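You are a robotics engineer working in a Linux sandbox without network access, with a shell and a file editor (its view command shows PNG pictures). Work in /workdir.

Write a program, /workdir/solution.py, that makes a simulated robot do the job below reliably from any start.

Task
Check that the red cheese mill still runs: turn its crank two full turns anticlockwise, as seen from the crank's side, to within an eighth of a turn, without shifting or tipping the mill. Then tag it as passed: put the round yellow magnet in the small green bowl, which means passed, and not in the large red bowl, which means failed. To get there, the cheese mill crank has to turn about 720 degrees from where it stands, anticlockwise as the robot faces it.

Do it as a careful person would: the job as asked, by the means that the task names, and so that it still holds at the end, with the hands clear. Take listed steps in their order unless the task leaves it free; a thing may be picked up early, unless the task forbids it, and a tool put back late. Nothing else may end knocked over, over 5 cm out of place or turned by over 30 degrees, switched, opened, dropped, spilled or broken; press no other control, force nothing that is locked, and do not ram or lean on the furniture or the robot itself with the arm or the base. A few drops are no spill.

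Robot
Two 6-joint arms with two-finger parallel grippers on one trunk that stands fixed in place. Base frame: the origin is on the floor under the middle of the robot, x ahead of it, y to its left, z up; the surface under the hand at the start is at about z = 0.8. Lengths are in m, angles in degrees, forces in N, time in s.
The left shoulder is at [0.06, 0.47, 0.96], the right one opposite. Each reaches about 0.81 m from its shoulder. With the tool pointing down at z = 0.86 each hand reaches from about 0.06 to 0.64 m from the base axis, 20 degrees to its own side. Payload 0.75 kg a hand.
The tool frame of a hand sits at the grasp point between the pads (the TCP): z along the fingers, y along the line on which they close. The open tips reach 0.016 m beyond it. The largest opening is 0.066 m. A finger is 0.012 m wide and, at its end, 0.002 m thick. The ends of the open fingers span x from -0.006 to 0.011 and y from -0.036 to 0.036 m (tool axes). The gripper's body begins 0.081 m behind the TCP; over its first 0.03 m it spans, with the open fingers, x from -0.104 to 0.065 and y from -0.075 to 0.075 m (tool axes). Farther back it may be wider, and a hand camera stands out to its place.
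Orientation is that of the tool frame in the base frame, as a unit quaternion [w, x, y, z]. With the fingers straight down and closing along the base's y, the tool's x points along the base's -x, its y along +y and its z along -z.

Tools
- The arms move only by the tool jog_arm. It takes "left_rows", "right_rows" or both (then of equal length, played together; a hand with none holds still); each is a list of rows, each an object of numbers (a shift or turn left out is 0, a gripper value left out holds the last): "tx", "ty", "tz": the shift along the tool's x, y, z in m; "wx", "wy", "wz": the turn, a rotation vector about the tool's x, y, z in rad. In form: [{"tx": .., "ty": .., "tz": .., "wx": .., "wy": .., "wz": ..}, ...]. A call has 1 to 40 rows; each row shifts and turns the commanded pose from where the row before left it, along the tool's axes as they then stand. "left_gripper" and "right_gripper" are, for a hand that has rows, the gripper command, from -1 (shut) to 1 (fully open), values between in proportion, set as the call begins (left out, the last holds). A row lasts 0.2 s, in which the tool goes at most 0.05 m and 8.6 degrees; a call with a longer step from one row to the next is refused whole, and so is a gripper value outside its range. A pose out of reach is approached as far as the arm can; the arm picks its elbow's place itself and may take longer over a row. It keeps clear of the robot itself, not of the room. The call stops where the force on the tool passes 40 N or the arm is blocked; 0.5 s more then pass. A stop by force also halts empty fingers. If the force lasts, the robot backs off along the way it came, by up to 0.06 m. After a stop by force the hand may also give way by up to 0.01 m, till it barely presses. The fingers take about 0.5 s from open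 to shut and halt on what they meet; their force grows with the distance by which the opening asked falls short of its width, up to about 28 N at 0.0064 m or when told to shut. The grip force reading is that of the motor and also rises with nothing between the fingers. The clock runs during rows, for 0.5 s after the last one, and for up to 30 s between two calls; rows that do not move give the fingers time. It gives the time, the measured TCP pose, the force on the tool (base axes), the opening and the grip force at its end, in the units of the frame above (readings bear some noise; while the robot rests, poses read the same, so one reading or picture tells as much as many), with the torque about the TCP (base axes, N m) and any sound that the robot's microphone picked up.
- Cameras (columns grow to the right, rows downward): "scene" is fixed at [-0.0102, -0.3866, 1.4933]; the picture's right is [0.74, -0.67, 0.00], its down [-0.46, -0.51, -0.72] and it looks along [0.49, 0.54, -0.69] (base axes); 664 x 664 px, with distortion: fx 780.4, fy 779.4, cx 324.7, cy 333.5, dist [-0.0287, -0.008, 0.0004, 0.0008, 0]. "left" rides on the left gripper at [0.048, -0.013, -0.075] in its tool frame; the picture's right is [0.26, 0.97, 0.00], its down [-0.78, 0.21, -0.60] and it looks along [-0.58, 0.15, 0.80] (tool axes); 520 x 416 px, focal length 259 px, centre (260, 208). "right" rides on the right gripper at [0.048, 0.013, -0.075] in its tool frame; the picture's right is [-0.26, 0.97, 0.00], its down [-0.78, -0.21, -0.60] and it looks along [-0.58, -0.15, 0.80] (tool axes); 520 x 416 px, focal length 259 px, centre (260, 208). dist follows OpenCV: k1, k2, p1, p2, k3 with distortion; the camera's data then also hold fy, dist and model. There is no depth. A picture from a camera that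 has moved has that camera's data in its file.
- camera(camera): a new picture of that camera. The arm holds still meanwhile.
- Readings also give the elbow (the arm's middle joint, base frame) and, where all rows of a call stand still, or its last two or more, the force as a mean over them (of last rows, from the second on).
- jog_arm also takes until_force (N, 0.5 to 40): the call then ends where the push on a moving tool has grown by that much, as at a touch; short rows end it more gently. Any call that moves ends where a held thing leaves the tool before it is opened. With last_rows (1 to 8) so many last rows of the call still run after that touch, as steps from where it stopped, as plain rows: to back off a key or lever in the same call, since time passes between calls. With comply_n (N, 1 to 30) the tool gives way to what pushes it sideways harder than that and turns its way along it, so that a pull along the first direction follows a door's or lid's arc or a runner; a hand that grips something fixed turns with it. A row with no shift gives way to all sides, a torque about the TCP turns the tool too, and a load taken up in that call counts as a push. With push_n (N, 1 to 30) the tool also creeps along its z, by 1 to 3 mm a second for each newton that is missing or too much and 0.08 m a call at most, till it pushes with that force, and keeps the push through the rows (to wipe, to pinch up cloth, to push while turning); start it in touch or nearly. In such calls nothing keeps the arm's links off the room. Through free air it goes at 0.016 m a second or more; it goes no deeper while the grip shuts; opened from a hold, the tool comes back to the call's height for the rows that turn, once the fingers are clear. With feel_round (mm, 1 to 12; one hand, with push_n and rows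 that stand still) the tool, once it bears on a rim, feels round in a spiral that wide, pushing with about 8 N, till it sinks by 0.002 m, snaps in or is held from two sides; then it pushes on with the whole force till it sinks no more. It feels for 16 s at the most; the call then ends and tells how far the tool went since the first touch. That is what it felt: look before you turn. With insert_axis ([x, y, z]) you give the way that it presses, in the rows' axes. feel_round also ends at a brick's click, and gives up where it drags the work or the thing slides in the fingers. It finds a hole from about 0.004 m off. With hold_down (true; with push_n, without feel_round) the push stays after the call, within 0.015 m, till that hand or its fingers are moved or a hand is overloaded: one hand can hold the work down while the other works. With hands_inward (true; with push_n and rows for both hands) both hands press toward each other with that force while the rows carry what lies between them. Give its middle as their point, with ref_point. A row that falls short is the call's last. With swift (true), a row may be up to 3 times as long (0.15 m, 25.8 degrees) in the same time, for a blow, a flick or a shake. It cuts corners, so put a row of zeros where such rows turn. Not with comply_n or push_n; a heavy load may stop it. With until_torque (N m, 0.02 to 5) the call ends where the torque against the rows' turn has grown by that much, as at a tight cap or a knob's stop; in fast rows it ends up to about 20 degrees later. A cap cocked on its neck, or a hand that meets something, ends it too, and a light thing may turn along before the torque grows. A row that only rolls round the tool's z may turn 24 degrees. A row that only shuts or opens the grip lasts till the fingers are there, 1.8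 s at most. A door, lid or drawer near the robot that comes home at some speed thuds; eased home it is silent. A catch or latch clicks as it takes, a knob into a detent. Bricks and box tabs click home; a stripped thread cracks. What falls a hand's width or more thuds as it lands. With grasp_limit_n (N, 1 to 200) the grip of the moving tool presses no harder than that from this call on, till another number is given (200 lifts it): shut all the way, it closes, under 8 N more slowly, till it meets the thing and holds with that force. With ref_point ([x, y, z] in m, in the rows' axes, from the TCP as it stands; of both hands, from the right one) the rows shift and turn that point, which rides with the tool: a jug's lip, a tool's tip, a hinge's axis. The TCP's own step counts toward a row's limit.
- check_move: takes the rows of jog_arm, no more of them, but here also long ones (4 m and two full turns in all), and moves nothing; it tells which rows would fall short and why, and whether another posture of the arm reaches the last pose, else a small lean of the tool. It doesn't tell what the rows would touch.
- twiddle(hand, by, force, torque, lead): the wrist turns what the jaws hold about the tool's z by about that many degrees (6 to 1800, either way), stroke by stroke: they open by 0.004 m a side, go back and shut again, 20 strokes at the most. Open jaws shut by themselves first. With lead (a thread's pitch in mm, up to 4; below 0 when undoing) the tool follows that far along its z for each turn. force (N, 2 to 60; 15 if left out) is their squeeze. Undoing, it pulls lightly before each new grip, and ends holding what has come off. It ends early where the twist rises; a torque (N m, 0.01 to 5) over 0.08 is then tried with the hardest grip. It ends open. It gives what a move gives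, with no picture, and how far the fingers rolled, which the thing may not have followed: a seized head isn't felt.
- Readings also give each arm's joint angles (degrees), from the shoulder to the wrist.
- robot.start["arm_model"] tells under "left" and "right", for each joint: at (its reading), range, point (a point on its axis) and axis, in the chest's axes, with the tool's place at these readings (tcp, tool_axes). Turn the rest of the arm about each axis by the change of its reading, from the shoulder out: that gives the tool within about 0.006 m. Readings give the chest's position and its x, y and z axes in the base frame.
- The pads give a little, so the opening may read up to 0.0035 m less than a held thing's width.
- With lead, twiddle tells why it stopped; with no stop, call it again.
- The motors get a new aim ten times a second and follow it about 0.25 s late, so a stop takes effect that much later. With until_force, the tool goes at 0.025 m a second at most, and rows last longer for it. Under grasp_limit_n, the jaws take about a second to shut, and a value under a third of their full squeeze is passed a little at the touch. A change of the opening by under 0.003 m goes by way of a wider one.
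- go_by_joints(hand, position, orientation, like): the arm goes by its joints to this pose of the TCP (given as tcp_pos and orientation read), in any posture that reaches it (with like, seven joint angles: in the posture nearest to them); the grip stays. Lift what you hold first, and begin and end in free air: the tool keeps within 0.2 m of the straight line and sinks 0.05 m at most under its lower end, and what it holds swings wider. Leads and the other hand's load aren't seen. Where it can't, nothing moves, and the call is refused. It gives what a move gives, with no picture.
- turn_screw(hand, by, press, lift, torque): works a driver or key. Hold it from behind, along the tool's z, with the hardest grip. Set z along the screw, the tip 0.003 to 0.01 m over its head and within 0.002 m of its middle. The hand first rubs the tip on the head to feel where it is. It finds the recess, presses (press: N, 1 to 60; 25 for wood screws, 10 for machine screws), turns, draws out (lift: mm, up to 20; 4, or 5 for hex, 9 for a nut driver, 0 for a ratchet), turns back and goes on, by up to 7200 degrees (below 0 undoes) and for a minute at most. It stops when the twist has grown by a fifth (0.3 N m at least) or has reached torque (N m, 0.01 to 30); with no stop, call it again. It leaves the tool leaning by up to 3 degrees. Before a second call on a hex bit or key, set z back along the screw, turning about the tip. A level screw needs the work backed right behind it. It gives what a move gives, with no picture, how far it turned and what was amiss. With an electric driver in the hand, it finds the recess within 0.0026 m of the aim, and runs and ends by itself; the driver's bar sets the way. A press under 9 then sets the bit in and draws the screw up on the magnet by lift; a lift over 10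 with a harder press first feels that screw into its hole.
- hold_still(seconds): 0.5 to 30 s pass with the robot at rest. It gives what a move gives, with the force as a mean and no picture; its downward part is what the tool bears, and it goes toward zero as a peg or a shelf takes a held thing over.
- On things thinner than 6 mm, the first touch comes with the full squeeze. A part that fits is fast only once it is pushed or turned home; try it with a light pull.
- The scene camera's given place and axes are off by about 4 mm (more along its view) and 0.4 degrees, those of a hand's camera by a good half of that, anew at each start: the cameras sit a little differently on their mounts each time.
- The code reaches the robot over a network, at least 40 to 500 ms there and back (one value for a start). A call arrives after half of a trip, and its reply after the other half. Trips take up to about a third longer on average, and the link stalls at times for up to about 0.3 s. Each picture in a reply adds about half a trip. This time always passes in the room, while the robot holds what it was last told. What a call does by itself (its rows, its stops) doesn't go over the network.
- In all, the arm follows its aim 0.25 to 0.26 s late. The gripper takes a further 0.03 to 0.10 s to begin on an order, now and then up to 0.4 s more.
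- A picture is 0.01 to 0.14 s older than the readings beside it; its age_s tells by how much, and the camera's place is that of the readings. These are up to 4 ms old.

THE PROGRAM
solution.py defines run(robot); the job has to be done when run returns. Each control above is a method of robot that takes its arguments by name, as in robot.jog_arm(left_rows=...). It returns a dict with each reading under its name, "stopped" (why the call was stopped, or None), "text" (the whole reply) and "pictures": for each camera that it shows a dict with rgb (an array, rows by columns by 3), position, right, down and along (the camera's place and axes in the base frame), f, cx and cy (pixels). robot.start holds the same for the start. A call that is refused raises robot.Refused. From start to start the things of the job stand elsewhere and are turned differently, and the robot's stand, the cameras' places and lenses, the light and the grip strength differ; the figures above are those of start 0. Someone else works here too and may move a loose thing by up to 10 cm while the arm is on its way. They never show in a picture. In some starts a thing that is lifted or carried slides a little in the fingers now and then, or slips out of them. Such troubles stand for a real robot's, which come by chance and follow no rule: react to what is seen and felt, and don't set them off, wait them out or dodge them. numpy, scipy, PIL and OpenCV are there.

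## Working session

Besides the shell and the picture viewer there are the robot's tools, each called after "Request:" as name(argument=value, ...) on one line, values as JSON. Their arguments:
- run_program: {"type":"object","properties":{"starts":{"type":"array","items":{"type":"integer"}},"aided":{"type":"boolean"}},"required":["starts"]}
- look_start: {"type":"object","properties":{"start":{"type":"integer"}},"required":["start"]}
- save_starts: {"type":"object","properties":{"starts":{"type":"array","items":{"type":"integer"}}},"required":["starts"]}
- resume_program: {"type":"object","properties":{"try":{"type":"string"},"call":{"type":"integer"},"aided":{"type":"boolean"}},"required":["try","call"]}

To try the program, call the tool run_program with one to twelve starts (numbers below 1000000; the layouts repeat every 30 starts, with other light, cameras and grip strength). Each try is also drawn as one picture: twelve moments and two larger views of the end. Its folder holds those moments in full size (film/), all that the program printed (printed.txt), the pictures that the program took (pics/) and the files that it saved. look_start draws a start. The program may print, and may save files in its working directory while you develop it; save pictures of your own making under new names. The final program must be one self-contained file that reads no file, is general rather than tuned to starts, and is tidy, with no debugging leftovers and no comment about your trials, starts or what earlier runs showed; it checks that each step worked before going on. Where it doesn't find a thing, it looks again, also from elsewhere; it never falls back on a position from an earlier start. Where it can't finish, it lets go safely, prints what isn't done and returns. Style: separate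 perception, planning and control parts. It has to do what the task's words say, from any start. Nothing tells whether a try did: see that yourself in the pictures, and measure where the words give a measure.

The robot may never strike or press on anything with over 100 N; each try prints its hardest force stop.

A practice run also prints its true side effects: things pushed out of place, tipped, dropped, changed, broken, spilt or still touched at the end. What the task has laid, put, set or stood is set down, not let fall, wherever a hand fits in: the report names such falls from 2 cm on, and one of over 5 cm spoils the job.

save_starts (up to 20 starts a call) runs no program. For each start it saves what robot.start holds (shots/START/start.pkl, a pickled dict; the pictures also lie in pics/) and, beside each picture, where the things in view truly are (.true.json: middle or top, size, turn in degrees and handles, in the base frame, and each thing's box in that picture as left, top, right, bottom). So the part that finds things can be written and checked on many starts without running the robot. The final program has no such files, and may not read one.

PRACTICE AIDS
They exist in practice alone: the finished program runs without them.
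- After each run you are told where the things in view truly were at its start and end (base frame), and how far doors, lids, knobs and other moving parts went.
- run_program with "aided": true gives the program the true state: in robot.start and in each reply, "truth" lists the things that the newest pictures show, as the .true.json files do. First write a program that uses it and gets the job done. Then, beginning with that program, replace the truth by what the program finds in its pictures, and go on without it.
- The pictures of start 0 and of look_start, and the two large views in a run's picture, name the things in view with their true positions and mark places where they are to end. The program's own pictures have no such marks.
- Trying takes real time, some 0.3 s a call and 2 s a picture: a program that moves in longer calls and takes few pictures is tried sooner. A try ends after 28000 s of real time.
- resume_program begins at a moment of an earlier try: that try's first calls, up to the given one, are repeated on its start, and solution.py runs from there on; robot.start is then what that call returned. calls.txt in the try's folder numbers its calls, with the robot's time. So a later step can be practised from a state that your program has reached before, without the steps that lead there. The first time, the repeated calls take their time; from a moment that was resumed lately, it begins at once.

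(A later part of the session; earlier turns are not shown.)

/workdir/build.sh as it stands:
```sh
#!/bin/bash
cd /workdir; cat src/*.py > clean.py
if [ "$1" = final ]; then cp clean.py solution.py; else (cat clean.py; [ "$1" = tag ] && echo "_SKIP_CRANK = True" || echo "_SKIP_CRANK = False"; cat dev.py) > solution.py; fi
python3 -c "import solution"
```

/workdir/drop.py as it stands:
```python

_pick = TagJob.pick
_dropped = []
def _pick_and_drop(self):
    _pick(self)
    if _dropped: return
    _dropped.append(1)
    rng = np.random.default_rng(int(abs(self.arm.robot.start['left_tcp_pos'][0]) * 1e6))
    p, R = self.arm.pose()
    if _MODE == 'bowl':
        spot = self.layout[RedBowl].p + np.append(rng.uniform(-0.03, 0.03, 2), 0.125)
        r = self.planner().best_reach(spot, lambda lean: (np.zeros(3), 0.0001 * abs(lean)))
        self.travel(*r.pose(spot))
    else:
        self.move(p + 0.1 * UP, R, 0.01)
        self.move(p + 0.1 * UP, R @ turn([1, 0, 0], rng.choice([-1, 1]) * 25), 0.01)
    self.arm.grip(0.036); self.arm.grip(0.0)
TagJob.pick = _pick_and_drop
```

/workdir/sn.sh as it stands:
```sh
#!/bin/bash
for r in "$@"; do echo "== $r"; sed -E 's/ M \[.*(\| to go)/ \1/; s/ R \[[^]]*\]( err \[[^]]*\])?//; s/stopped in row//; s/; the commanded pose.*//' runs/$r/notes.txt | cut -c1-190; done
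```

```bash
cd /workdir && ./sn.sh 022_start60 | cut -c1-170 | head -48; ./sn.sh 022_start45 | cut -c1-170 | sed -n 14,62p
```

```text
== 022_start60
#3 t=6 scene GreenBowl,Magnet,MillBody off [0. 0. 0.] w 0.066 M [ 0.407 -0.179] err [ 3. -3.] G [ 0.497 -0.138] err [ 3. -3.] 
  reach R None az 40 lean 20 merit -1 room 66 cost 1
#5 t=12 right GreenBowl off [0. 0. 0.] w 0.066 M [ 0.407 -0.179] err [ 3. -3.] G [ 0.497 -0.138] err [ 3. -3.] 
  reach R None az 40 lean 10 merit -1 room 109 cost 1
#7 t=16 right GreenBowl,Magnet,RedBowl off [0. 0. 0.] w 0.066 M [ 0.408 -0.178] err [ 4. -2.] G [ 0.496 -0.138] err [ 2. -3.] 
  reach R Magnet az 20 lean -0 merit -3 room 27 cost 0
  reach R GreenBowl az 150 lean -20 merit -18 room 31 cost 13
  reach L Magnet az -50 lean 50 merit -30 room 15 cost 8
  reach L GreenBowl az -50 lean 55 merit -36 room 41 cost 35
  #8 grip 0.054 -> 0.0542 [ 0.3578 -0.22    1.0412] [10.6, 9.0, 3.6]
  reach R Magnet az 20 lean -0 merit -3 room 27 cost 0
#10 t=27 right GreenBowl,Magnet off [ 3. -1. -2.] w 0.0542 | to go tool [-2. -1. 89.] dz -89 F [-11.4, -9.2, -0.8] z 0.9037 
#12 t=31 right Magnet off [ 1.  1. -3.] w 0.0542 | to go tool [ 1.  5. 34.] dz -34 F [2.1, 2.1, 7.0] z 0.8473 
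#14 t=34 right GreenBowl,Magnet off [-1.  2. -1.] w 0.0542 | to go tool [1. 3. 6.] dz -6 F [4.3, 1.9, 4.9] z 0.8206 
    #15 push [ 0.4106 -0.177   0.8167] [2.1, 1.1, 7.2]
    #16 push [ 0.4106 -0.177   0.8168] [3.1, 1.8, 8.6]
  #16 touch [ 0.4106 -0.177   0.8168] [3.1, 1.8, 8.6] 
  #17 grip 0.0 -> 0.0285 [ 0.4105 -0.178   0.8163] [-6.5, -6.9, 4.8]
  reach R None az 160 lean -30 merit -9 room 30 cost 3
  SOUND 20 ['heard: thud']
  #20 grip 0.036 -> 0.0362 [ 0.5209 -0.3765  0.924 ] [-9.8, -3.2, 1.1]
  #21 grip 0.0 -> 0.0 [ 0.5209 -0.3761  0.9237] [-7.6, -0.9, 1.7]
  reach R GreenBowl az 130 lean -10 merit -18 room 30 cost 14
  FAILED the magnet is not in the fingers
  #24 grip 0.066 -> 0.0654 [ 0.198  -0.3334  1.1032] [5.8, 6.1, 6.3]
#25 t=73 scene GreenBowl,MillBody off [-1.  2. -1.] w 0.0654 M [ 0.408 -0.178] err [-63. 188.] G [ 0.475 -0.175] err [ 3. -3.] 
  reach R None az 40 lean 10 merit -1 room 48 cost 1
#27 t=79 right GreenBowl off [-1.  2. -1.] w 0.0654 M [ 0.408 -0.178] err [-63. 188.] G [ 0.475 -0.175] err [ 3. -3.] 
  reach R None az 40 lean 10 merit -1 room 116 cost 1
#29 t=83 right GreenBowl,Magnet,RedBowl off [-1.  2. -1.] w 0.0654 M [ 0.484 -0.377] err [ 13. -11.] G [ 0.475 -0.175] err [ 3. -3.] 
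  reach R Magnet az -180 lean -0 merit -44 room 3 cost 0
  reach R GreenBowl az 120 lean -10 merit -16 room 30 cost 13
  no reach Magnet
  reach L GreenBowl az -40 lean 65 merit -47 room 35 cost 42
  #30 grip 0.054 -> 0.0532 [ 0.357  -0.2163  1.0441] [3.1, 2.6, -3.2]
  reach R Magnet az -180 lean -0 merit -44 room 3 cost 0
#32 t=110 right RedBowl off [-1.  2. -1.] w 0.0532 M [ 0.484 -0.377] err [ 13. -11.] G [ 0.475 -0.175] err [ 3. -3.] 
#33 t=110 scene MillBody off [-1.  2. -1.] w 0.0532 M [ 0.484 -0.377] err [ 13. -11.] G [ 0.475 -0.175] err [ 3. -3.] 
  reach R None az 40 lean 10 merit -1 room 49 cost 1
#35 t=119 right GreenBowl,Magnet off [-1.  2. -1.] w 0.0532 M [ 0.484 -0.377] err [ 13. -11.] G [ 0.477 -0.175] err [ 5. -3.] 
  reach R Magnet az -160 lean -10 merit -46 room 3 cost 1
#37 t=135 right Magnet,RedBowl off [-14.  12.  -4.] w 0.0532 | to go tool [-10. -12.  93.] dz -93 F [3.1, -0.4, 6.2] z 0.9058 
  reach R Magnet az -150 lean -0 merit -47 room 3 cost 0
#39 t=146 right Magnet off [-14.  10.  -4.] w 0.0532 | to go tool [-2.  3. 91.] dz -91 F [-9.6, -3.2, -2.3] z 0.9025 
#41 t=151 right Magnet off [-20.  11.  -9.] w 0.0532 | to go tool [-6. -3. 38.] dz -38 F [3.0, 1.1, 6.4] z 0.8454 
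#43 t=153 right  off [-20.  11.  -9.] w 0.0532 M [ 0.484 -0.377] err [ 13. -11.] G [ 0.477 -0.175] err [ 5. -3.] 
#44 t=153 scene MillBody off [-20.  11.  -9.] w 0.0532 M [ 0.484 -0.377] err [ 13. -11.] G [ 0.477 -0.175] err [ 5. -3.] 
#12 t=30 right Magnet off [ 6. -3.  3.] w 0.0541 | to go tool [-54.  37.  29.] dz -29 F [2.7, 1.9, 5.9] z 0.8477 
  reach R Magnet az 10 lean 10 merit -8 room 21 cost 1
#14 t=34 right GreenBowl,Magnet off [13. -4.  2.] w 0.0541 | to go tool [-6. -2. 87.] dz -85 F [-7.4, -9.4, -2.9] z 0.904 
#16 t=37 right Magnet off [10. -4.  0.] w 0.0541 | to go tool [ 3. -1. 35.] dz -35 F [-1.1, 0.2, 4.9] z 0.8527 
#18 t=39 right Magnet off [ 8. -4. -0.] w 0.0541 | to go tool [1. 1. 7.] dz -7 F [2.0, 2.6, 5.2] z 0.8244 
    #19 push [ 0.42   -0.127   0.8192] [1.7, 2.3, 8.3]
    #20 push [ 0.42   -0.127   0.8192] [-2.8, -2.9, 9.1]
  #20 touch [ 0.42   -0.127   0.8192] [-2.8, -2.9, 9.1] 
  #21 grip 0.0 -> 0.0285 [ 0.4216 -0.13    0.8189] [-1.5, -4.1, 10.2]
  reach R None az 30 lean 30 merit -4 room 30 cost 3
  SOUND 24 ['heard: thud']
  #24 grip 0.036 -> 0.0365 [ 0.4651 -0.2766  0.9261] [-9.2, -2.9, 3.2]
  #25 grip 0.0 -> 0.0 [ 0.4659 -0.2762  0.9264] [-5.4, -2.3, 3.6]
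  reach R GreenBowl az -90 lean -10 merit -19 room 29 cost 13
  FAILED the magnet is not in the fingers
  #29 grip 0.066 -> 0.0658 [ 0.2002 -0.3335  1.0962] [7.0, 6.4, 3.9]
#30 t=80 scene GreenBowl,MillBody off [ 8. -4. -0.] w 0.0658 M [ 0.411 -0.121] err [-53. 163.] G [ 0.453 -0.014] err [-1.  7.] 
  reach R None az 50 lean 10 merit -1 room 65 cost 1
#32 t=86 right GreenBowl,MillBody off [ 8. -4. -0.] w 0.0658 M [ 0.411 -0.121] err [-53. 163.] G [ 0.454 -0.017] err [-0.  4.] 
  reach R None az 40 lean 10 merit -1 room 103 cost 1
#34 t=89 right GreenBowl,Magnet,RedBowl off [ 8. -4. -0.] w 0.0658 M [ 0.478 -0.283] err [14.  1.] G [ 0.454 -0.015] err [-0.  6.] 
  no reach Magnet
  reach R GreenBowl az -180 lean -20 merit -19 room 31 cost 13
  no reach Magnet
  reach L GreenBowl az -180 lean -20 merit -19 room 31 cost 13
  FAILED neither arm reaches both the magnet and the green bowl
  #36 grip 0.066 -> 0.0658 [ 0.1984 -0.3301  1.0983] [7.1, 8.1, 4.3]
#37 t=102 scene GreenBowl,MillBody off [ 8. -4. -0.] w 0.0658 M [ 0.478 -0.283] err [14.  1.] G [ 0.453 -0.014] err [-1.  7.] 
  reach R None az 50 lean 10 merit -1 room 65 cost 1
#39 t=107 right GreenBowl,MillBody off [ 8. -4. -0.] w 0.0658 M [ 0.478 -0.283] err [14.  1.] G [ 0.454 -0.017] err [-0.  4.] 
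  reach R None az 20 lean 10 merit -1 room 36 cost 1
#41 t=114 right GreenBowl,Magnet,RedBowl off [ 8. -4. -0.] w 0.0658 M [ 0.475 -0.28 ] err [11.  4.] G [ 0.452 -0.017] err [-2.  4.] 
  reach R Magnet az 170 lean -0 merit -47 room 1 cost 0
  reach R GreenBowl az -180 lean -10 merit -18 room 29 cost 13
  no reach Magnet
  reach L GreenBowl az 170 lean -20 merit -19 room 28 cost 13
  #42 grip 0.054 -> 0.0539 [ 0.4246 -0.308   1.0387] [-0.3, -0.8, 3.7]
  reach R Magnet az 170 lean -0 merit -47 room 1 cost 0
#44 t=138 right RedBowl off [ 8. -4. -0.] w 0.0539 M [ 0.475 -0.28 ] err [11.  4.] G [ 0.452 -0.017] err [-2.  4.] 
#45 t=138 scene GreenBowl,MillBody off [ 8. -4. -0.] w 0.0539 M [ 0.475 -0.28 ] err [11.  4.] G [ 0.453 -0.014] err [-1.  7.] 
  reach R None az 50 lean 10 merit -1 room 65 cost 1
#47 t=146 right GreenBowl,MillBody off [ 8. -4. -0.] w 0.0539 M [ 0.475 -0.28 ] err [11.  4.] G [ 0.454 -0.016] err [0. 5.] 
  reach R None az 20 lean 10 merit -1 room 38 cost 1
#49 t=153 right GreenBowl,Magnet,RedBowl off [ 8. -4. -0.] w 0.0539 M [ 0.476 -0.28 ] err [12.  4.] G [ 0.454 -0.016] err [0. 5.] 
  reach R Magnet az 170 lean -25 merit -50 room 2 cost 4
#51 t=165 right Magnet,RedBowl off [-9.  8. -6.] w 0.0539 | to go tool [-15. -10.  85.] dz -83 F [1.0, 2.2, 6.8] z 0.894 
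#53 t=167 right RedBowl off [-9.  8. -6.] w 0.0539 M [ 0.476 -0.28 ] err [12.  4.] G [ 0.454 -0.016] err [0. 5.] 
#54 t=167 scene GreenBowl,MillBody off [-9.  8. -6.] w 0.0539 M [ 0.476 -0.28 ] err [12.  4.] G [ 0.453 -0.014] err [-1.  7.] 
  reach R None az 50 lean 10 merit -1 room 65 cost 1
```

```bash
cd /workdir && ./sn.sh 022_start54 | cut -c1-170 | sed -n 14,100p
```

```text
#12 t=36 right Magnet off [-13.   8.  -8.] w 0.0539 | to go tool [-9. -8. 88.] dz -88 F [-11.2, -31.4, -2.9] z 0.8963 
#14 t=40 right Magnet off [-9.  5. -7.] w 0.0539 | to go tool [ 5.  3. 29.] dz -28 F [1.8, 5.1, 4.9] z 0.8371 
#16 t=42 right Magnet off [-9.  5. -7.] w 0.0539 | to go tool [ 3. -1. 24.] dz -23 F [11.1, 31.6, -2.9] z 0.832 
#18 t=44 right Magnet off [-8.  5. -7.] w 0.0539 | to go tool [-1.  1. 11.] dz -11 F [2.1, 8.6, 3.5] z 0.8205 
    #19 push [0.3026 0.0821 0.8181] [-5.1, -9.6, 7.5]
    #20 push [0.3026 0.082  0.8181] [-3.0, -5.4, 7.1]
  #20 touch [0.3026 0.082  0.8181] [-3.0, -5.4, 7.1] 
  #21 grip 0.0 -> 0.0284 [0.3025 0.0824 0.8176] [1.4, 6.8, 8.3]
  reach R None az 60 lean -0 merit -1 room 29 cost 0
  #24 grip 0.036 -> 0.0365 [ 0.4583 -0.2345  0.9215] [-4.6, -2.1, 0.9]
  #25 grip 0.0 -> 0.0 [ 0.4581 -0.2344  0.9212] [-3.5, -1.2, 3.7]
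  reach R GreenBowl az 20 lean -0 merit -14 room 28 cost 13
  FAILED the magnet is not in the fingers
  #28 grip 0.066 -> 0.0659 [ 0.1971 -0.3334  1.1029] [6.5, 6.5, 7.2]
#29 t=80 scene GreenBowl,MillBody off [-8.  5. -7.] w 0.0659 M [0.314 0.077] err [-200.  333.] G [ 0.417 -0.083] err [-3. -0.] 
  reach R None az 50 lean 10 merit -1 room 114 cost 1
#31 t=85 right GreenBowl,Magnet,MillBody,RedBowl off [-8.  5. -7.] w 0.0659 M [ 0.513 -0.253] err [-1.  3.] G [ 0.416 -0.086] err [-4. -3.] 
  reach R Magnet az -170 lean -30 merit -56 room 0 cost 5
  reach R GreenBowl az 20 lean -0 merit -14 room 33 cost 13
  no reach Magnet
  reach L GreenBowl az -60 lean 20 merit -19 room 28 cost 19
  #32 grip 0.054 -> 0.0536 [ 0.369  -0.1242  1.0364] [-3.7, -2.8, 1.9]
  reach R Magnet az -170 lean -30 merit -56 room 0 cost 5
#34 t=105 right Magnet,RedBowl off [ -2.   3. -17.] w 0.0536 | to go tool [ -3.   4. 100.] dz -88 F [-10.8, -5.4, 2.6] z 0.8873 
#36 t=110 right  off [ -2.   3. -17.] w 0.0538 M [ 0.513 -0.253] err [2. 2.] G [ 0.416 -0.086] err [-4. -3.] 
#37 t=110 scene GreenBowl,MillBody off [ -2.   3. -17.] w 0.0538 M [ 0.513 -0.253] err [2. 2.] G [ 0.417 -0.083] err [-3. -0.] 
  reach R None az 50 lean 10 merit -1 room 114 cost 1
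#39 t=119 right GreenBowl,Magnet,MillBody,RedBowl off [ -2.   3. -17.] w 0.0538 M [ 0.51  -0.253] err [-0. -0.] G [ 0.417 -0.087] err [-3. -4.] 
  reach R Magnet az 10 lean 30 merit -53 room 0 cost 4
#41 t=128 right Magnet,RedBowl off [ -2.   3. -18.] w 0.0538 | to go tool [-24. -11. 105.] dz -79 F [-9.6, -6.1, 3.3] z 0.8792 
  no reach Magnet
  FAILED the hand cannot get at the magnet
  #43 grip 0.066 -> 0.0658 [ 0.196  -0.3304  1.1037] [2.5, 1.1, -5.6]
#44 t=140 scene GreenBowl,MillBody off [ -2.   3. -18.] w 0.0658 M [ 0.542 -0.257] err [32. -4.] G [ 0.417 -0.083] err [-3. -0.] 
  reach R None az 50 lean 10 merit -1 room 114 cost 1
#46 t=146 right GreenBowl,Magnet,MillBody,RedBowl off [ -2.   3. -18.] w 0.0658 M [ 0.509 -0.251] err [-1.  2.] G [ 0.416 -0.086] err [-4. -3.] 
  reach R Magnet az -160 lean -25 merit -54 room 1 cost 4
  reach R GreenBowl az 20 lean -0 merit -14 room 32 cost 13
  no reach Magnet
  reach L GreenBowl az -60 lean 20 merit -19 room 30 cost 19
  #47 grip 0.054 -> 0.0541 [ 0.3761 -0.1265  1.0278] [-10.2, -10.7, -5.5]
  reach R Magnet az -160 lean -25 merit -54 room 1 cost 4
#49 t=166 right Magnet,RedBowl off [ -2.   3. -11.] w 0.0541 | to go tool [-0. -1. 83.] dz -75 F [14.3, 8.4, -3.8] z 0.8798 
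#51 t=170 right Magnet off [ -2.  -0. -11.] w 0.0541 | to go tool [-3.  1. 34.] dz -32 F [-11.8, -5.9, 4.3] z 0.8374 
#53 t=172 right Magnet off [  2.   1. -11.] w 0.0538 | to go tool [-5. -1. 18.] dz -18 F [-10.9, -5.9, 10.9] z 0.8227 
#55 t=175 right Magnet off [  6.   4. -13.] w 0.0535 | to go tool [-5. -2. 18.] dz -19 F [-13.2, -8.4, 13.9] z 0.8224 
#57 t=177 right Magnet off [ 10.   8. -12.] w 0.0535 | to go tool [-5. -1. 18.] dz -18 F [-14.3, -8.8, 19.6] z 0.8223 
    #58 push [ 0.511  -0.2478  0.8226] [7.8, 1.4, 9.3]
  #58 touch [ 0.511  -0.2478  0.8226] [7.8, 1.4, 9.3] 
  #59 grip 0.0 -> 0.0282 [ 0.5092 -0.2451  0.8223] [1.1, 0.3, 9.7]
  reach R GreenBowl az 50 lean 20 merit -13 room 31 cost 13
  STOP 61  21 (right hand): the held thing left the tool
  FAILED the right arm was stopped:  21 (right hand): the held thing left the tool
  FAILED the magnet is not in the fingers
  #63 grip 0.066 -> 0.0662 [ 0.1972 -0.332   1.1   ] [6.8, 6.0, 4.3]
#64 t=197 scene GreenBowl,Magnet,MillBody off [ 10.   8. -12.] w 0.0662 M [ 0.443 -0.136] err [-2.  0.] G [ 0.417 -0.083] err [-3. -0.] 
  reach R Magnet az 120 lean 10 merit -58 room 1 cost 1
  reach R GreenBowl az 20 lean -0 merit -14 room 33 cost 13
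  no reach Magnet
  reach L GreenBowl az 160 lean -25 merit -21 room 54 cost 15
  #65 grip 0.054 -> 0.0539 [ 0.1965 -0.3326  1.0999] [4.6, 4.7, 2.8]
  reach R Magnet az 120 lean 10 merit -58 room 1 cost 1
#67 t=215 right GreenBowl,Magnet off [-4. 19. -5.] w 0.0539 | to go tool [-18.   6.  82.] dz -78 F [3.5, 1.3, 5.7] z 0.8897 
#69 t=218 right GreenBowl,Magnet off [-5. 19. -6.] w 0.0539 | to go tool [-2. -2. 81.] dz -79 F [20.9, 14.7, -1.4] z 0.8907 
#71 t=221 right GreenBowl,Magnet off [-2. 14. -3.] w 0.0539 | to go tool [ 5.  0. 38.] dz -38 F [3.9, 1.3, 6.4] z 0.8522 
#73 t=224 right GreenBowl,Magnet off [-2. 12. -4.] w 0.0539 | to go tool [ 2. -0.  8.] dz -8 F [0.2, 0.4, 5.4] z 0.8213 
    #74 push [ 0.4408 -0.1216  0.8208] [1.0, -1.0, 9.1]
  #74 touch [ 0.4408 -0.1216  0.8208] [1.0, -1.0, 9.1] 
  #75 grip 0.0 -> 0.0272 [ 0.4411 -0.121   0.8201] [7.1, 6.0, 9.7]
  reach R GreenBowl az 20 lean -0 merit -14 room 33 cost 13
#78 t=238 right GreenBowl off [-5. 14. -6.] w 0.0272 | to go tool [ 3.  2. 87.] dz -87 F [-12.0, -13.1, -0.9] z 0.9123 
#80 t=240 right GreenBowl off [-5. 13. -6.] w 0.0275 | to go tool [-2. -2. 60.] dz -60 F [3.1, 3.0, 6.5] z 0.8854 
  #82 grip 0.036 -> 0.0365 [ 0.4159 -0.0684  0.8227] [4.5, 5.3, 9.9]
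#84 t=251 right GreenBowl,Magnet off [-5. 16. -6.] w 0.0365 | to go tool [-2.  4. 69.] dz -69 F [0.1, 0.5, -9.1] z 0.895 TAGGED
  #86 grip 0.066 -> 0.0662 [ 0.1945 -0.3359  1.1033] [6.4, 7.2, 7.2]
cpu 78.96958431099999
```

```bash
cd /workdir && python3 - <<'EOF'
import pickle
st,log=pickle.load(open('runs/022_start60/log.pkl','rb'))
for e in log[12:26]:
    r=e['reply'];print(e['n'],e['call'],r.get('clock'),r.get('right_tcp_pos'),r.get('right_wrist_force'),[(t['centre'],t.get('yaw')) for t in r.get('truth') or [] if 'ramekin' in t['name']], list(r.get('pictures',{})))
EOF
./build.sh tag; (echo "_MODE='counter'"; cat drop.py) >> solution.py
```

```text
13 jog_arm 33.9 [0.411, -0.1774, 0.8206] [4.3, 1.9, 4.9] [([0.472, -0.175, 0.821], -180.0)] []
14 camera None None None [([0.472, -0.175, 0.821], -180.0)] ['right']
15 jog_arm 37.6 [0.4106, -0.177, 0.8167] [2.1, 1.1, 7.2] [([0.472, -0.175, 0.821], -180.0)] []
16 jog_arm 40.5 [0.4106, -0.177, 0.8168] [3.1, 1.8, 8.6] [([0.472, -0.175, 0.821], -180.0)] []
17 jog_arm 42.1 [0.4105, -0.178, 0.8163] [-6.5, -6.9, 4.8] [([0.472, -0.172, 0.821], 175.0)] []
18 jog_arm 43.8 [0.4096, -0.1789, 0.8318] [-0.3, -1.3, -8.9] [([0.472, -0.172, 0.821], 175.0)] []
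19 jog_arm 55.1 [0.5184, -0.3746, 0.9236] [-12.3, -3.9, 0.3] [([0.472, -0.172, 0.821], 175.0)] []
20 jog_arm 56.8 [0.5209, -0.3765, 0.924] [-9.8, -3.2, 1.1] [([0.472, -0.172, 0.821], 175.0)] []
21 jog_arm 58.4 [0.5209, -0.3761, 0.9237] [-7.6, -0.9, 1.7] [([0.472, -0.172, 0.821], 175.0)] []
22 jog_arm 64.8 [0.4688, -0.1634, 0.9106] [-15.5, -14.5, -3.4] [([0.472, -0.172, 0.821], 175.0)] []
23 jog_arm 70.8 [0.1991, -0.3322, 1.1043] [5.4, 8.6, 5.6] [([0.472, -0.172, 0.821], 175.0)] []
24 jog_arm 72.7 [0.198, -0.3334, 1.1032] [5.8, 6.1, 6.3] [([0.472, -0.172, 0.821], 175.0)] []
25 camera None None None [([0.472, -0.172, 0.821], 175.0)] ['scene']
26 jog_arm 78.7 [0.4249, -0.2097, 1.0417] [-11.9, -7.4, -4.5] [([0.472, -0.172, 0.821], 175.0)] []
```

Request:
run_program(starts=[60,62,45,69,57,58,64,66], aided=true)

```text
start 60: the program ran to its end; ended at 130 s after 47 calls; force stops 0; side effects: none; picture: runs/023_start60/film.png
truly, at the start (base frame, m): cheese mill crank middle [0.432, 0.15, 0.9], turned to -0.0 degrees (shut 0.0, open 360.0); fridge magnet middle [0.404, -0.176, 0.804], turned 76.0 degrees; ramekin middle [0.494, -0.135, 0.821], turned 176.0 degrees; rotary cheese mill middle [0.51, 0.144, 0.923], turned -180.0 degrees; mixing bowl middle [0.49, -0.374, 0.836], turned 90.0 degrees
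truly, at the end (base frame, m): cheese mill crank middle [0.432, 0.15, 0.9], turned to -0.0 degrees (shut 0.0, open 360.0); fridge magnet middle [0.503, -0.138, 0.808], turned 116.0 degrees; ramekin middle [0.497, -0.137, 0.821], turned 178.0 degrees; rotary cheese mill middle [0.51, 0.144, 0.923], turned -180.0 degrees; mixing bowl middle [0.49, -0.374, 0.836], turned 90.0 degrees
truly, parts that move: cheese mill crank turns from 0 (shut) to 360 (open) degrees: -0 at the start, -0 to -0 on the way, -0 at the end
Done: the crank has turned 0 degrees and the magnet lies in the green bowl.

start 62: the program ran to its end; ended at 133 s after 51 calls; force stops 0; side effects: none; picture: runs/023_start62/film.png
truly, at the start (base frame, m): cheese mill crank middle [0.432, 0.15, 0.9], turned to -0.0 degrees (shut 0.0, open 360.0); fridge magnet middle [0.344, -0.059, 0.804], turned 55.0 degrees; ramekin middle [0.505, -0.034, 0.821], turned 42.0 degrees; rotary cheese mill middle [0.51, 0.144, 0.923], turned 180.0 degrees; mixing bowl middle [0.563, -0.28, 0.836], turned 90.0 degrees
truly, at the end (base frame, m): cheese mill crank middle [0.432, 0.15, 0.9], turned to -0.0 degrees (shut 0.0, open 360.0); fridge magnet middle [0.507, -0.031, 0.808], turned 89.0 degrees; ramekin middle [0.505, -0.034, 0.821], turned 41.0 degrees; rotary cheese mill middle [0.51, 0.144, 0.923], turned 180.0 degrees
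truly, parts that move: cheese mill crank turns from 0 (shut) to 360 (open) degrees: -0 at the start, -0 to -0 on the way, -0 at the end; dog walking cupboard door turns from 0 (shut) to 88 (open) degrees: 0 at the start, 0 to 0 on the way, 0 at the end
Done: the crank has turned 0 degrees and the magnet lies in the green bowl.

start 45: the program ran to its end; ended at 117 s after 51 calls; force stops 0; side effects: none; picture: runs/023_start45/film.png
truly, at the start (base frame, m): cheese mill crank middle [0.432, 0.15, 0.9], turned to -0.0 degrees (shut 0.0, open 360.0); fridge magnet middle [0.349, -0.152, 0.804], turned 173.0 degrees; ramekin middle [0.454, -0.021, 0.821], turned -174.0 degrees; mixing bowl middle [0.455, -0.28, 0.836], turned 90.0 degrees; rotary cheese mill middle [0.51, 0.144, 0.923], turned -180.0 degrees
truly, at the end (base frame, m): cheese mill crank middle [0.432, 0.15, 0.9], turned to -0.0 degrees (shut 0.0, open 360.0); fridge magnet middle [0.458, -0.021, 0.808], turned 86.0 degrees; ramekin middle [0.454, -0.021, 0.821], turned -173.0 degrees; mixing bowl middle [0.455, -0.28, 0.836], turned 90.0 degrees; rotary cheese mill middle [0.51, 0.144, 0.923], turned -180.0 degrees
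truly, parts that move: cheese mill crank turns from 0 (shut) to 360 (open) degrees: -0 at the start, -0 to -0 on the way, -0 at the end; dog walking cupboard door turns from 0 (shut) to 88 (open) degrees: 0 at the start, 0 to 0 on the way, 0 at the end
Done: the crank has turned 0 degrees and the magnet lies in the green bowl.

start 69: the program ran to its end; ended at 109 s after 45 calls; force stops 0; side effects: none; picture: runs/023_start69/film.png
truly, at the start (base frame, m): cheese mill crank middle [0.432, 0.15, 0.9], turned to -0.0 degrees (shut 0.0, open 360.0); fridge magnet middle [0.352, -0.261, 0.804], turned 92.0 degrees; ramekin middle [0.443, -0.217, 0.821], turned 79.0 degrees; rotary cheese mill middle [0.51, 0.144, 0.923], turned 180.0 degrees; mixing bowl middle [0.49, -0.455, 0.836], turned 90.0 degrees
truly, at the end (base frame, m): cheese mill crank middle [0.432, 0.15, 0.9], turned to -0.0 degrees (shut 0.0, open 360.0); fridge magnet middle [0.436, -0.218, 0.808], turned -8.0 degrees; ramekin middle [0.44, -0.216, 0.821], turned 78.0 degrees; rotary cheese mill middle [0.51, 0.144, 0.923], turned 180.0 degrees; mixing bowl middle [0.49, -0.455, 0.836], turned 90.0 degrees
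truly, parts that move: cheese mill crank turns from 0 (shut) to 360 (open) degrees: -0 at the start, -0 to -0 on the way, -0 at the end
Done: the crank has turned 0 degrees and the magnet lies in the green bowl.

start 57: the program ran to its end; ended at 331 s after 143 calls; force stops 4, the hardest at 40 N; side effects: none; picture: runs/023_start57/film.png
truly, at the start (base frame, m): cheese mill crank middle [0.482, 0.15, 0.9], turned to -0.0 degrees (shut 0.0, open 360.0); fridge magnet middle [0.376, -0.058, 0.804], turned 113.0 degrees; ramekin middle [0.566, -0.077, 0.821], turned 32.0 degrees; mixing bowl middle [0.54, -0.334, 0.836], turned 90.0 degrees; rotary cheese mill middle [0.56, 0.144, 0.923], turned 180.0 degrees
truly, at the end (base frame, m): cheese mill crank middle [0.482, 0.15, 0.9], turned to -0.0 degrees (shut 0.0, open 360.0); fridge magnet middle [0.563, -0.078, 0.808], turned -113.0 degrees; ramekin middle [0.566, -0.077, 0.821], turned 32.0 degrees; rotary cheese mill middle [0.56, 0.144, 0.923], turned 180.0 degrees; mixing bowl middle [0.54, -0.334, 0.836], turned 90.0 degrees
truly, parts that move: cheese mill crank turns from 0 (shut) to 360 (open) degrees: -0 at the start, -0 to -0 on the way, -0 at the end; dog walking cupboard door turns from 0 (shut) to 88 (open) degrees: 0 at the start, 0 to 0 on the way, 0 at the end
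Done: the crank has turned 0 degrees and the magnet lies in the green bowl.

start 58: the program ran to its end; ended at 181 s after 71 calls; force stops 1, the hardest at 40 N; side effects: none; picture: runs/023_start58/film.png
truly, at the start (base frame, m): cheese mill crank middle [0.482, 0.15, 0.9], turned to -0.0 degrees (shut 0.0, open 360.0); fridge magnet middle [0.405, -0.056, 0.804], turned -150.0 degrees; ramekin middle [0.538, -0.082, 0.821], turned 9.0 degrees; rotary cheese mill middle [0.56, 0.144, 0.923], turned 180.0 degrees; mixing bowl middle [0.588, -0.28, 0.836], turned 90.0 degrees
truly, at the end (base frame, m): cheese mill crank middle [0.482, 0.15, 0.9], turned to -0.0 degrees (shut 0.0, open 360.0); fridge magnet middle [0.542, -0.071, 0.808], turned -120.0 degrees; ramekin middle [0.538, -0.075, 0.821], turned 6.0 degrees
truly, parts that move: cheese mill crank turns from 0 (shut) to 360 (open) degrees: -0 at the start, -0 to -0 on the way, -0 at the end; dog walking cupboard door turns from 0 (shut) to 88 (open) degrees: 0 at the start, 0 to 0 on the way, 0 at the end
Done: the crank has turned 0 degrees and the magnet lies in the green bowl.

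start 64: the program ran to its end; ended at 136 s after 52 calls; force stops 0; side effects: none; picture: runs/023_start64/film.png
truly, at the start (base frame, m): cheese mill crank middle [0.482, 0.15, 0.9], turned to -0.0 degrees (shut 0.0, open 360.0); fridge magnet middle [0.515, -0.231, 0.804], turned -8.0 degrees; ramekin middle [0.579, -0.139, 0.821], turned 2.0 degrees; rotary cheese mill middle [0.56, 0.144, 0.923], turned 180.0 degrees; mixing bowl middle [0.54, -0.435, 0.836], turned 90.0 degrees
truly, at the end (base frame, m): cheese mill crank middle [0.482, 0.15, 0.9], turned to -0.0 degrees (shut 0.0, open 360.0); fridge magnet middle [0.578, -0.138, 0.808], turned -166.0 degrees; ramekin middle [0.579, -0.139, 0.821], turned 3.0 degrees; rotary cheese mill middle [0.56, 0.144, 0.923], turned 180.0 degrees
truly, parts that move: cheese mill crank turns from 0 (shut) to 360 (open) degrees: -0 at the start, -0 to -0 on the way, -0 at the end
Done: the crank has turned 0 degrees and the magnet lies in the green bowl.

start 66: the program ran to its end; ended at 111 s after 43 calls; force stops 0; side effects: none; picture: runs/023_start66/film.png
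truly, at the start (base frame, m): cheese mill crank middle [0.482, 0.15, 0.9], turned to -0.0 degrees (shut 0.0, open 360.0); fridge magnet middle [0.381, -0.183, 0.804], turned -12.0 degrees; ramekin middle [0.536, -0.079, 0.821], turned 98.0 degrees; rotary cheese mill middle [0.56, 0.144, 0.923], turned 180.0 degrees; mixing bowl middle [0.54, -0.324, 0.836], turned 90.0 degrees
truly, at the end (base frame, m): cheese mill crank middle [0.482, 0.15, 0.9], turned to -0.0 degrees (shut 0.0, open 360.0); fridge magnet middle [0.544, -0.079, 0.808], turned -160.0 degrees; ramekin middle [0.538, -0.081, 0.821], turned 94.0 degrees; mixing bowl middle [0.54, -0.324, 0.836], turned 90.0 degrees; rotary cheese mill middle [0.56, 0.144, 0.923], turned 180.0 degrees
truly, parts that move: cheese mill crank turns from 0 (shut) to 360 (open) degrees: -0 at the start, -0 to -0 on the way, -0 at the end; dog walking cupboard door turns from 0 (shut) to 88 (open) degrees: 0 at the start, 0 to 0 on the way, 0 at the end
Done: the crank has turned 0 degrees and the magnet lies in the green bowl.
```

```bash
cd /workdir && ./sn.sh 023_start57 | cut -c1-175 | sed -n 17,125p | grep -v -E "touch|reach . GreenBowl|grip 0.0[56]"; ./sn.sh 023_start58 | cut -c1-175 | grep -B7 -A3 STOP; ./sn.sh 022_start60 | sed -n 12,16p | cut -c1-100; grep "^#1[024] " runs/022_start60/notes.txt | cut -c1-200
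```

```text
#16 t=36 right GreenBowl,Magnet off [ 3. -9. -6.] w 0.0541 | to go tool [ 5.  5. 36.] dz -36 F [4.0, 5.2, 7.6] z 0.8468 
#18 t=38 right GreenBowl,Magnet off [ 3. -9. -4.] w 0.0541 | to go tool [ 1.  2. 30.] dz -30 F [-19.0, -20.0, 0.4] z 0.8414 
#20 t=40 right Magnet off [ 2. -8. -5.] w 0.0541 | to go tool [ 1.  1. 10.] dz -10 F [4.7, 5.4, 5.8] z 0.8211 
    #21 push [ 0.4483 -0.0594  0.8162] [6.8, 6.0, 7.9]
    #22 push [ 0.4483 -0.0595  0.8162] [7.1, 6.6, 8.6]
  #23 grip 0.0 -> 0.0283 [ 0.4483 -0.0604  0.8155] [-4.6, -7.3, 5.8]
  SOUND 27 ['heard: thud']
  #27 grip 0.036 -> 0.0364 [ 0.4469 -0.0608  0.9281] [18.0, 15.7, -0.5]
  #28 grip 0.0 -> 0.0001 [ 0.4467 -0.061   0.9285] [18.3, 14.6, -0.9]
  FAILED the magnet is not in the fingers
#32 t=72 scene Magnet,MillBody off [ 2. -8. -5.] w 0.0661 M [ 0.449 -0.039] err [3. 6.] G [ 0.571 -0.063] err [ 5. 14.] 
  reach R None az 40 lean 20 merit -1 room 59 cost 1
#34 t=79 right GreenBowl off [ 2. -8. -5.] w 0.0661 M [ 0.449 -0.039] err [3. 6.] G [ 0.571 -0.063] err [ 5. 14.] 
  reach R Magnet az -0 lean -0 merit -2 room 48 cost 0
  reach L Magnet az -20 lean 20 merit -7 room 66 cost 3
  reach R Magnet az -0 lean -0 merit -2 room 48 cost 0
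#37 t=87 right GreenBowl,Magnet off [ 3. -9. -5.] w 0.0541 | to go tool [-1. -1. 89.] dz -89 F [-24.6, -27.4, -6.2] z 0.9002 
#39 t=90 right GreenBowl,Magnet off [ 0. -6. -5.] w 0.0541 | to go tool [ 4.  3. 32.] dz -32 F [5.6, 6.0, 6.5] z 0.8435 
#41 t=92 right Magnet off [-1. -4. -4.] w 0.0541 | to go tool [-1.  3.  5.] dz -5 F [5.8, 4.9, 6.3] z 0.8164 
    #42 push [ 0.4491 -0.0465  0.8162] [9.7, 7.9, 9.3]
  #43 grip 0.0 -> 0.0287 [ 0.449  -0.0477  0.8154] [18.4, 19.3, 10.4]
  STOP 45  17 (right hand): the force on the tool passed its limit at 40 N (the readings are from after the stop)
  FAILED the right arm was stopped:  17 (right hand): the force on the tool passed its limit at 40 N (the readings are from after the stop)
  reach R Magnet az -0 lean -0 merit -2 room 51 cost 0
    #48 push [ 0.4503 -0.0435  0.8156] [0.5, 1.9, 6.3]
    #49 push [ 0.4503 -0.0436  0.8156] [4.9, 5.5, 8.0]
  #50 grip 0.036 -> 0.0363 [ 0.4501 -0.042   0.8159] [7.1, 10.7, 8.3]
#53 t=123 scene Magnet,MillBody off [-1. -4. -4.] w 0.0663 M [ 0.449 -0.039] err [2. 5.] G [ 0.574 -0.068] err [8. 9.] 
  reach R None az 40 lean 20 merit -1 room 56 cost 1
#55 t=129 right GreenBowl off [-1. -4. -4.] w 0.0663 M [ 0.449 -0.039] err [2. 5.] G [ 0.574 -0.068] err [8. 9.] 
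  reach R Magnet az -0 lean -0 merit -2 room 50 cost 0
  reach L Magnet az -10 lean 20 merit -6 room 66 cost 3
  reach R Magnet az -0 lean -0 merit -2 room 50 cost 0
#58 t=137 right GreenBowl,Magnet off [ 4. -9. -4.] w 0.0542 | to go tool [-1. -4. 87.] dz -87 F [-25.5, -28.1, -5.3] z 0.8993 
#60 t=140 right GreenBowl,Magnet off [ 1. -6. -5.] w 0.0542 | to go tool [ 3.  2. 37.] dz -37 F [4.8, 5.8, 6.5] z 0.8475 
#62 t=142 right Magnet off [-1. -4. -5.] w 0.054 | to go tool [-0.  2.  5.] dz -5 F [9.9, 8.6, 9.4] z 0.8162 
    #63 push [ 0.4511 -0.0449  0.8162] [9.1, 7.8, 9.3]
  #64 grip 0.0 -> 0.0283 [ 0.451  -0.0466  0.8155] [18.5, 18.3, 12.6]
  STOP 66  10 (right hand): the force on the tool passed its limit at 40 N (the readings are from after the stop)
  FAILED the right arm was stopped:  10 (right hand): the force on the tool passed its limit at 40 N (the readings are from after the stop)
  reach R Magnet az -0 lean -0 merit -2 room 50 cost 0
    #69 push [ 0.4507 -0.0439  0.8157] [-8.6, -10.0, 8.9]
  #70 grip 0.036 -> 0.0365 [ 0.4502 -0.0423  0.816 ] [4.4, 4.4, 9.8]
#73 t=168 scene Magnet,MillBody off [-1. -4. -5.] w 0.066 M [ 0.449 -0.039] err [2. 6.] G [ 0.574 -0.068] err [8. 9.] 
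  reach R None az 40 lean 20 merit -1 room 57 cost 1
#75 t=174 right GreenBowl off [-1. -4. -5.] w 0.066 M [ 0.449 -0.039] err [2. 6.] G [ 0.574 -0.068] err [8. 9.] 
  reach R Magnet az -0 lean -0 merit -2 room 50 cost 0
  reach L Magnet az -10 lean 20 merit -6 room 66 cost 3
  reach R Magnet az -0 lean -0 merit -2 room 50 cost 0
#78 t=182 right GreenBowl,Magnet off [ 3. -9. -3.] w 0.0541 | to go tool [-6. -6. 85.] dz -85 F [-24.0, -28.3, -4.5] z 0.8977 
#80 t=185 right GreenBowl,Magnet off [ 0. -7. -5.] w 0.0541 | to go tool [ 1.  0. 35.] dz -35 F [-7.5, -7.4, 3.9] z 0.8461 
#82 t=188 right Magnet off [-1. -5. -4.] w 0.0545 | to go tool [1. 1. 5.] dz -5 F [8.8, 7.4, 14.8] z 0.8162 
    #83 push [ 0.4516 -0.0448  0.8162] [-1.4, -2.6, 9.9]
  #84 grip 0.0 -> 0.0283 [ 0.4521 -0.047   0.8157] [-3.5, -6.1, 10.6]
  STOP 86  17 (right hand): the force on the tool passed its limit at 40 N (the readings are from after the stop)
  FAILED the right arm was stopped:  17 (right hand): the force on the tool passed its limit at 40 N (the readings are from after the stop)
  reach R Magnet az -0 lean -0 merit -2 room 51 cost 0
    #89 push [ 0.45   -0.0434  0.8156] [5.0, 6.2, 7.3]
    #90 push [ 0.45   -0.0434  0.8156] [5.1, 4.9, 7.0]
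  #91 grip 0.036 -> 0.0362 [ 0.4501 -0.043   0.816 ] [-1.1, -1.0, 4.9]
#94 t=219 scene Magnet,MillBody off [-1. -5. -4.] w 0.0659 M [ 0.446 -0.039] err [3. 6.] G [ 0.574 -0.068] err [8. 9.] 
  reach R None az 40 lean 20 merit -1 room 56 cost 1
#96 t=225 right GreenBowl off [-1. -5. -4.] w 0.0659 M [ 0.446 -0.039] err [3. 6.] G [ 0.574 -0.068] err [8. 9.] 
  reach R Magnet az -0 lean -0 merit -2 room 53 cost 0
  reach L Magnet az -10 lean 20 merit -6 room 66 cost 3
  reach R Magnet az -0 lean -0 merit -2 room 53 cost 0
#99 t=233 right GreenBowl,Magnet off [ 3. -9. -4.] w 0.054 | to go tool [-3. -4. 89.] dz -89 F [-25.5, -27.3, -4.8] z 0.9009 
#101 t=236 right GreenBowl,Magnet off [ 0. -6. -5.] w 0.054 | to go tool [ 4.  3. 36.] dz -36 F [4.8, 5.7, 7.2] z 0.8466 
#103 t=239 right Magnet off [-1. -4. -5.] w 0.054 | to go tool [-0.  2.  5.] dz -5 F [-17.2, -20.1, 1.7] z 0.8165 
    #104 push [ 0.4471 -0.0457  0.8164] [-4.5, -7.6, 6.5]
  #105 grip 0.0 -> 0.0283 [ 0.4477 -0.0459  0.8158] [11.4, 9.7, 9.8]
  STOP 107  9 (right hand): the force on the tool passed its limit at 40 N (the readings are from after the stop)
  FAILED the right arm was stopped:  9 (right hand): the force on the tool passed its limit at 40 N (the readings are from after the stop)
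  reach R Magnet az -0 lean -0 merit -2 room 54 cost 0
    #110 push [ 0.4449 -0.0436  0.816 ] [-1.3, -2.1, 7.8]
    #111 push [ 0.4448 -0.0435  0.816 ] [-0.4, 0.4, 7.5]
  #112 grip 0.036 -> 0.0363 [ 0.4441 -0.0436  0.8159] [-5.3, -6.1, 7.4]
#115 t=267 scene Magnet,MillBody off [-1. -4. -5.] w 0.066 M [ 0.444 -0.039] err [3. 6.] G [ 0.574 -0.068] err [8. 9.] 
#37 t=91 right Magnet off [ 5. -3. -4.] w 0.0541 | to go tool [-3.  0. 25.] dz -25 F [20.7, 31.7, -2.3] z 0.8359 
#39 t=94 right Magnet off [ 5. -3. -4.] w 0.0541 | to go tool [ 0. -1. 10.] dz -10 F [-15.3, -20.5, 2.7] z 0.822 
    #40 push [0.3824 0.0204 0.8189] [-6.2, -8.6, 6.7]
    #41 push [0.3825 0.0203 0.8189] [1.5, 2.6, 9.6]
  #41 touch [0.3825 0.0203 0.8189] [1.5, 2.6, 9.6] 
  #42 grip 0.0 -> 0.0287 [0.3825 0.0232 0.818 ] [16.4, 28.3, 8.8]
  reach R GreenBowl az 50 lean 10 merit -15 room 29 cost 14
  STOP 44  10 (right hand): the force on the tool passed its limit at 40 N (the readings are from after the stop)
  FAILED the right arm was stopped:  10 (right hand): the force on the tool passed its limit at 40 N (the readings are from after the stop)
  reach R Magnet az -0 lean -0 merit -2 room 39 cost 0
    #47 push [0.3812 0.0181 0.818 ] [0.5, -0.3, 8.9]
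  reach R Magnet az 20 lean -0 merit -3 room 27 cost 0
#10 t=27 right GreenBowl,Magnet off [ 3. -1. -2.] w 0.0542 | to go tool [-2. -1. 89.] dz -89 F [-11.
#12 t=31 right Magnet off [ 1.  1. -3.] w 0.0542 | to go tool [ 1.  5. 34.] dz -34 F [2.1, 2.1, 7.0]
#14 t=34 right GreenBowl,Magnet off [-1.  2. -1.] w 0.0542 | to go tool [1. 3. 6.] dz -6 F [4.3, 1.9
    #15 push [ 0.4106 -0.177   0.8167] [2.1, 1.1, 7.2]
#10 t=27 right GreenBowl,Magnet off [ 3. -1. -2.] w 0.0542 M [ 0.408 -0.178] err [ 4. -2.] G [ 0.496 -0.136] err [ 2. -1.] R [ 0.489 -0.375] err [-1. -1.] | to go tool [-2. -1. 89.] dz -89 F [-11.4, -
#12 t=31 right Magnet off [ 1.  1. -3.] w 0.0542 M [ 0.408 -0.178] err [ 4. -2.] G [ 0.496 -0.136] err [33. 45.] R [ 0.489 -0.375] err [-1. -1.] | to go tool [ 1.  5. 34.] dz -34 F [2.1, 2.1, 7.0] z 0
#14 t=34 right GreenBowl,Magnet off [-1.  2. -1.] w 0.0542 M [ 0.408 -0.178] err [ 4. -2.] G [ 0.477 -0.176] err [ 5. -1.] R [ 0.489 -0.375] err [-1. -1.] | to go tool [1. 3. 6.] dz -6 F [4.3, 1.9, 4.
```

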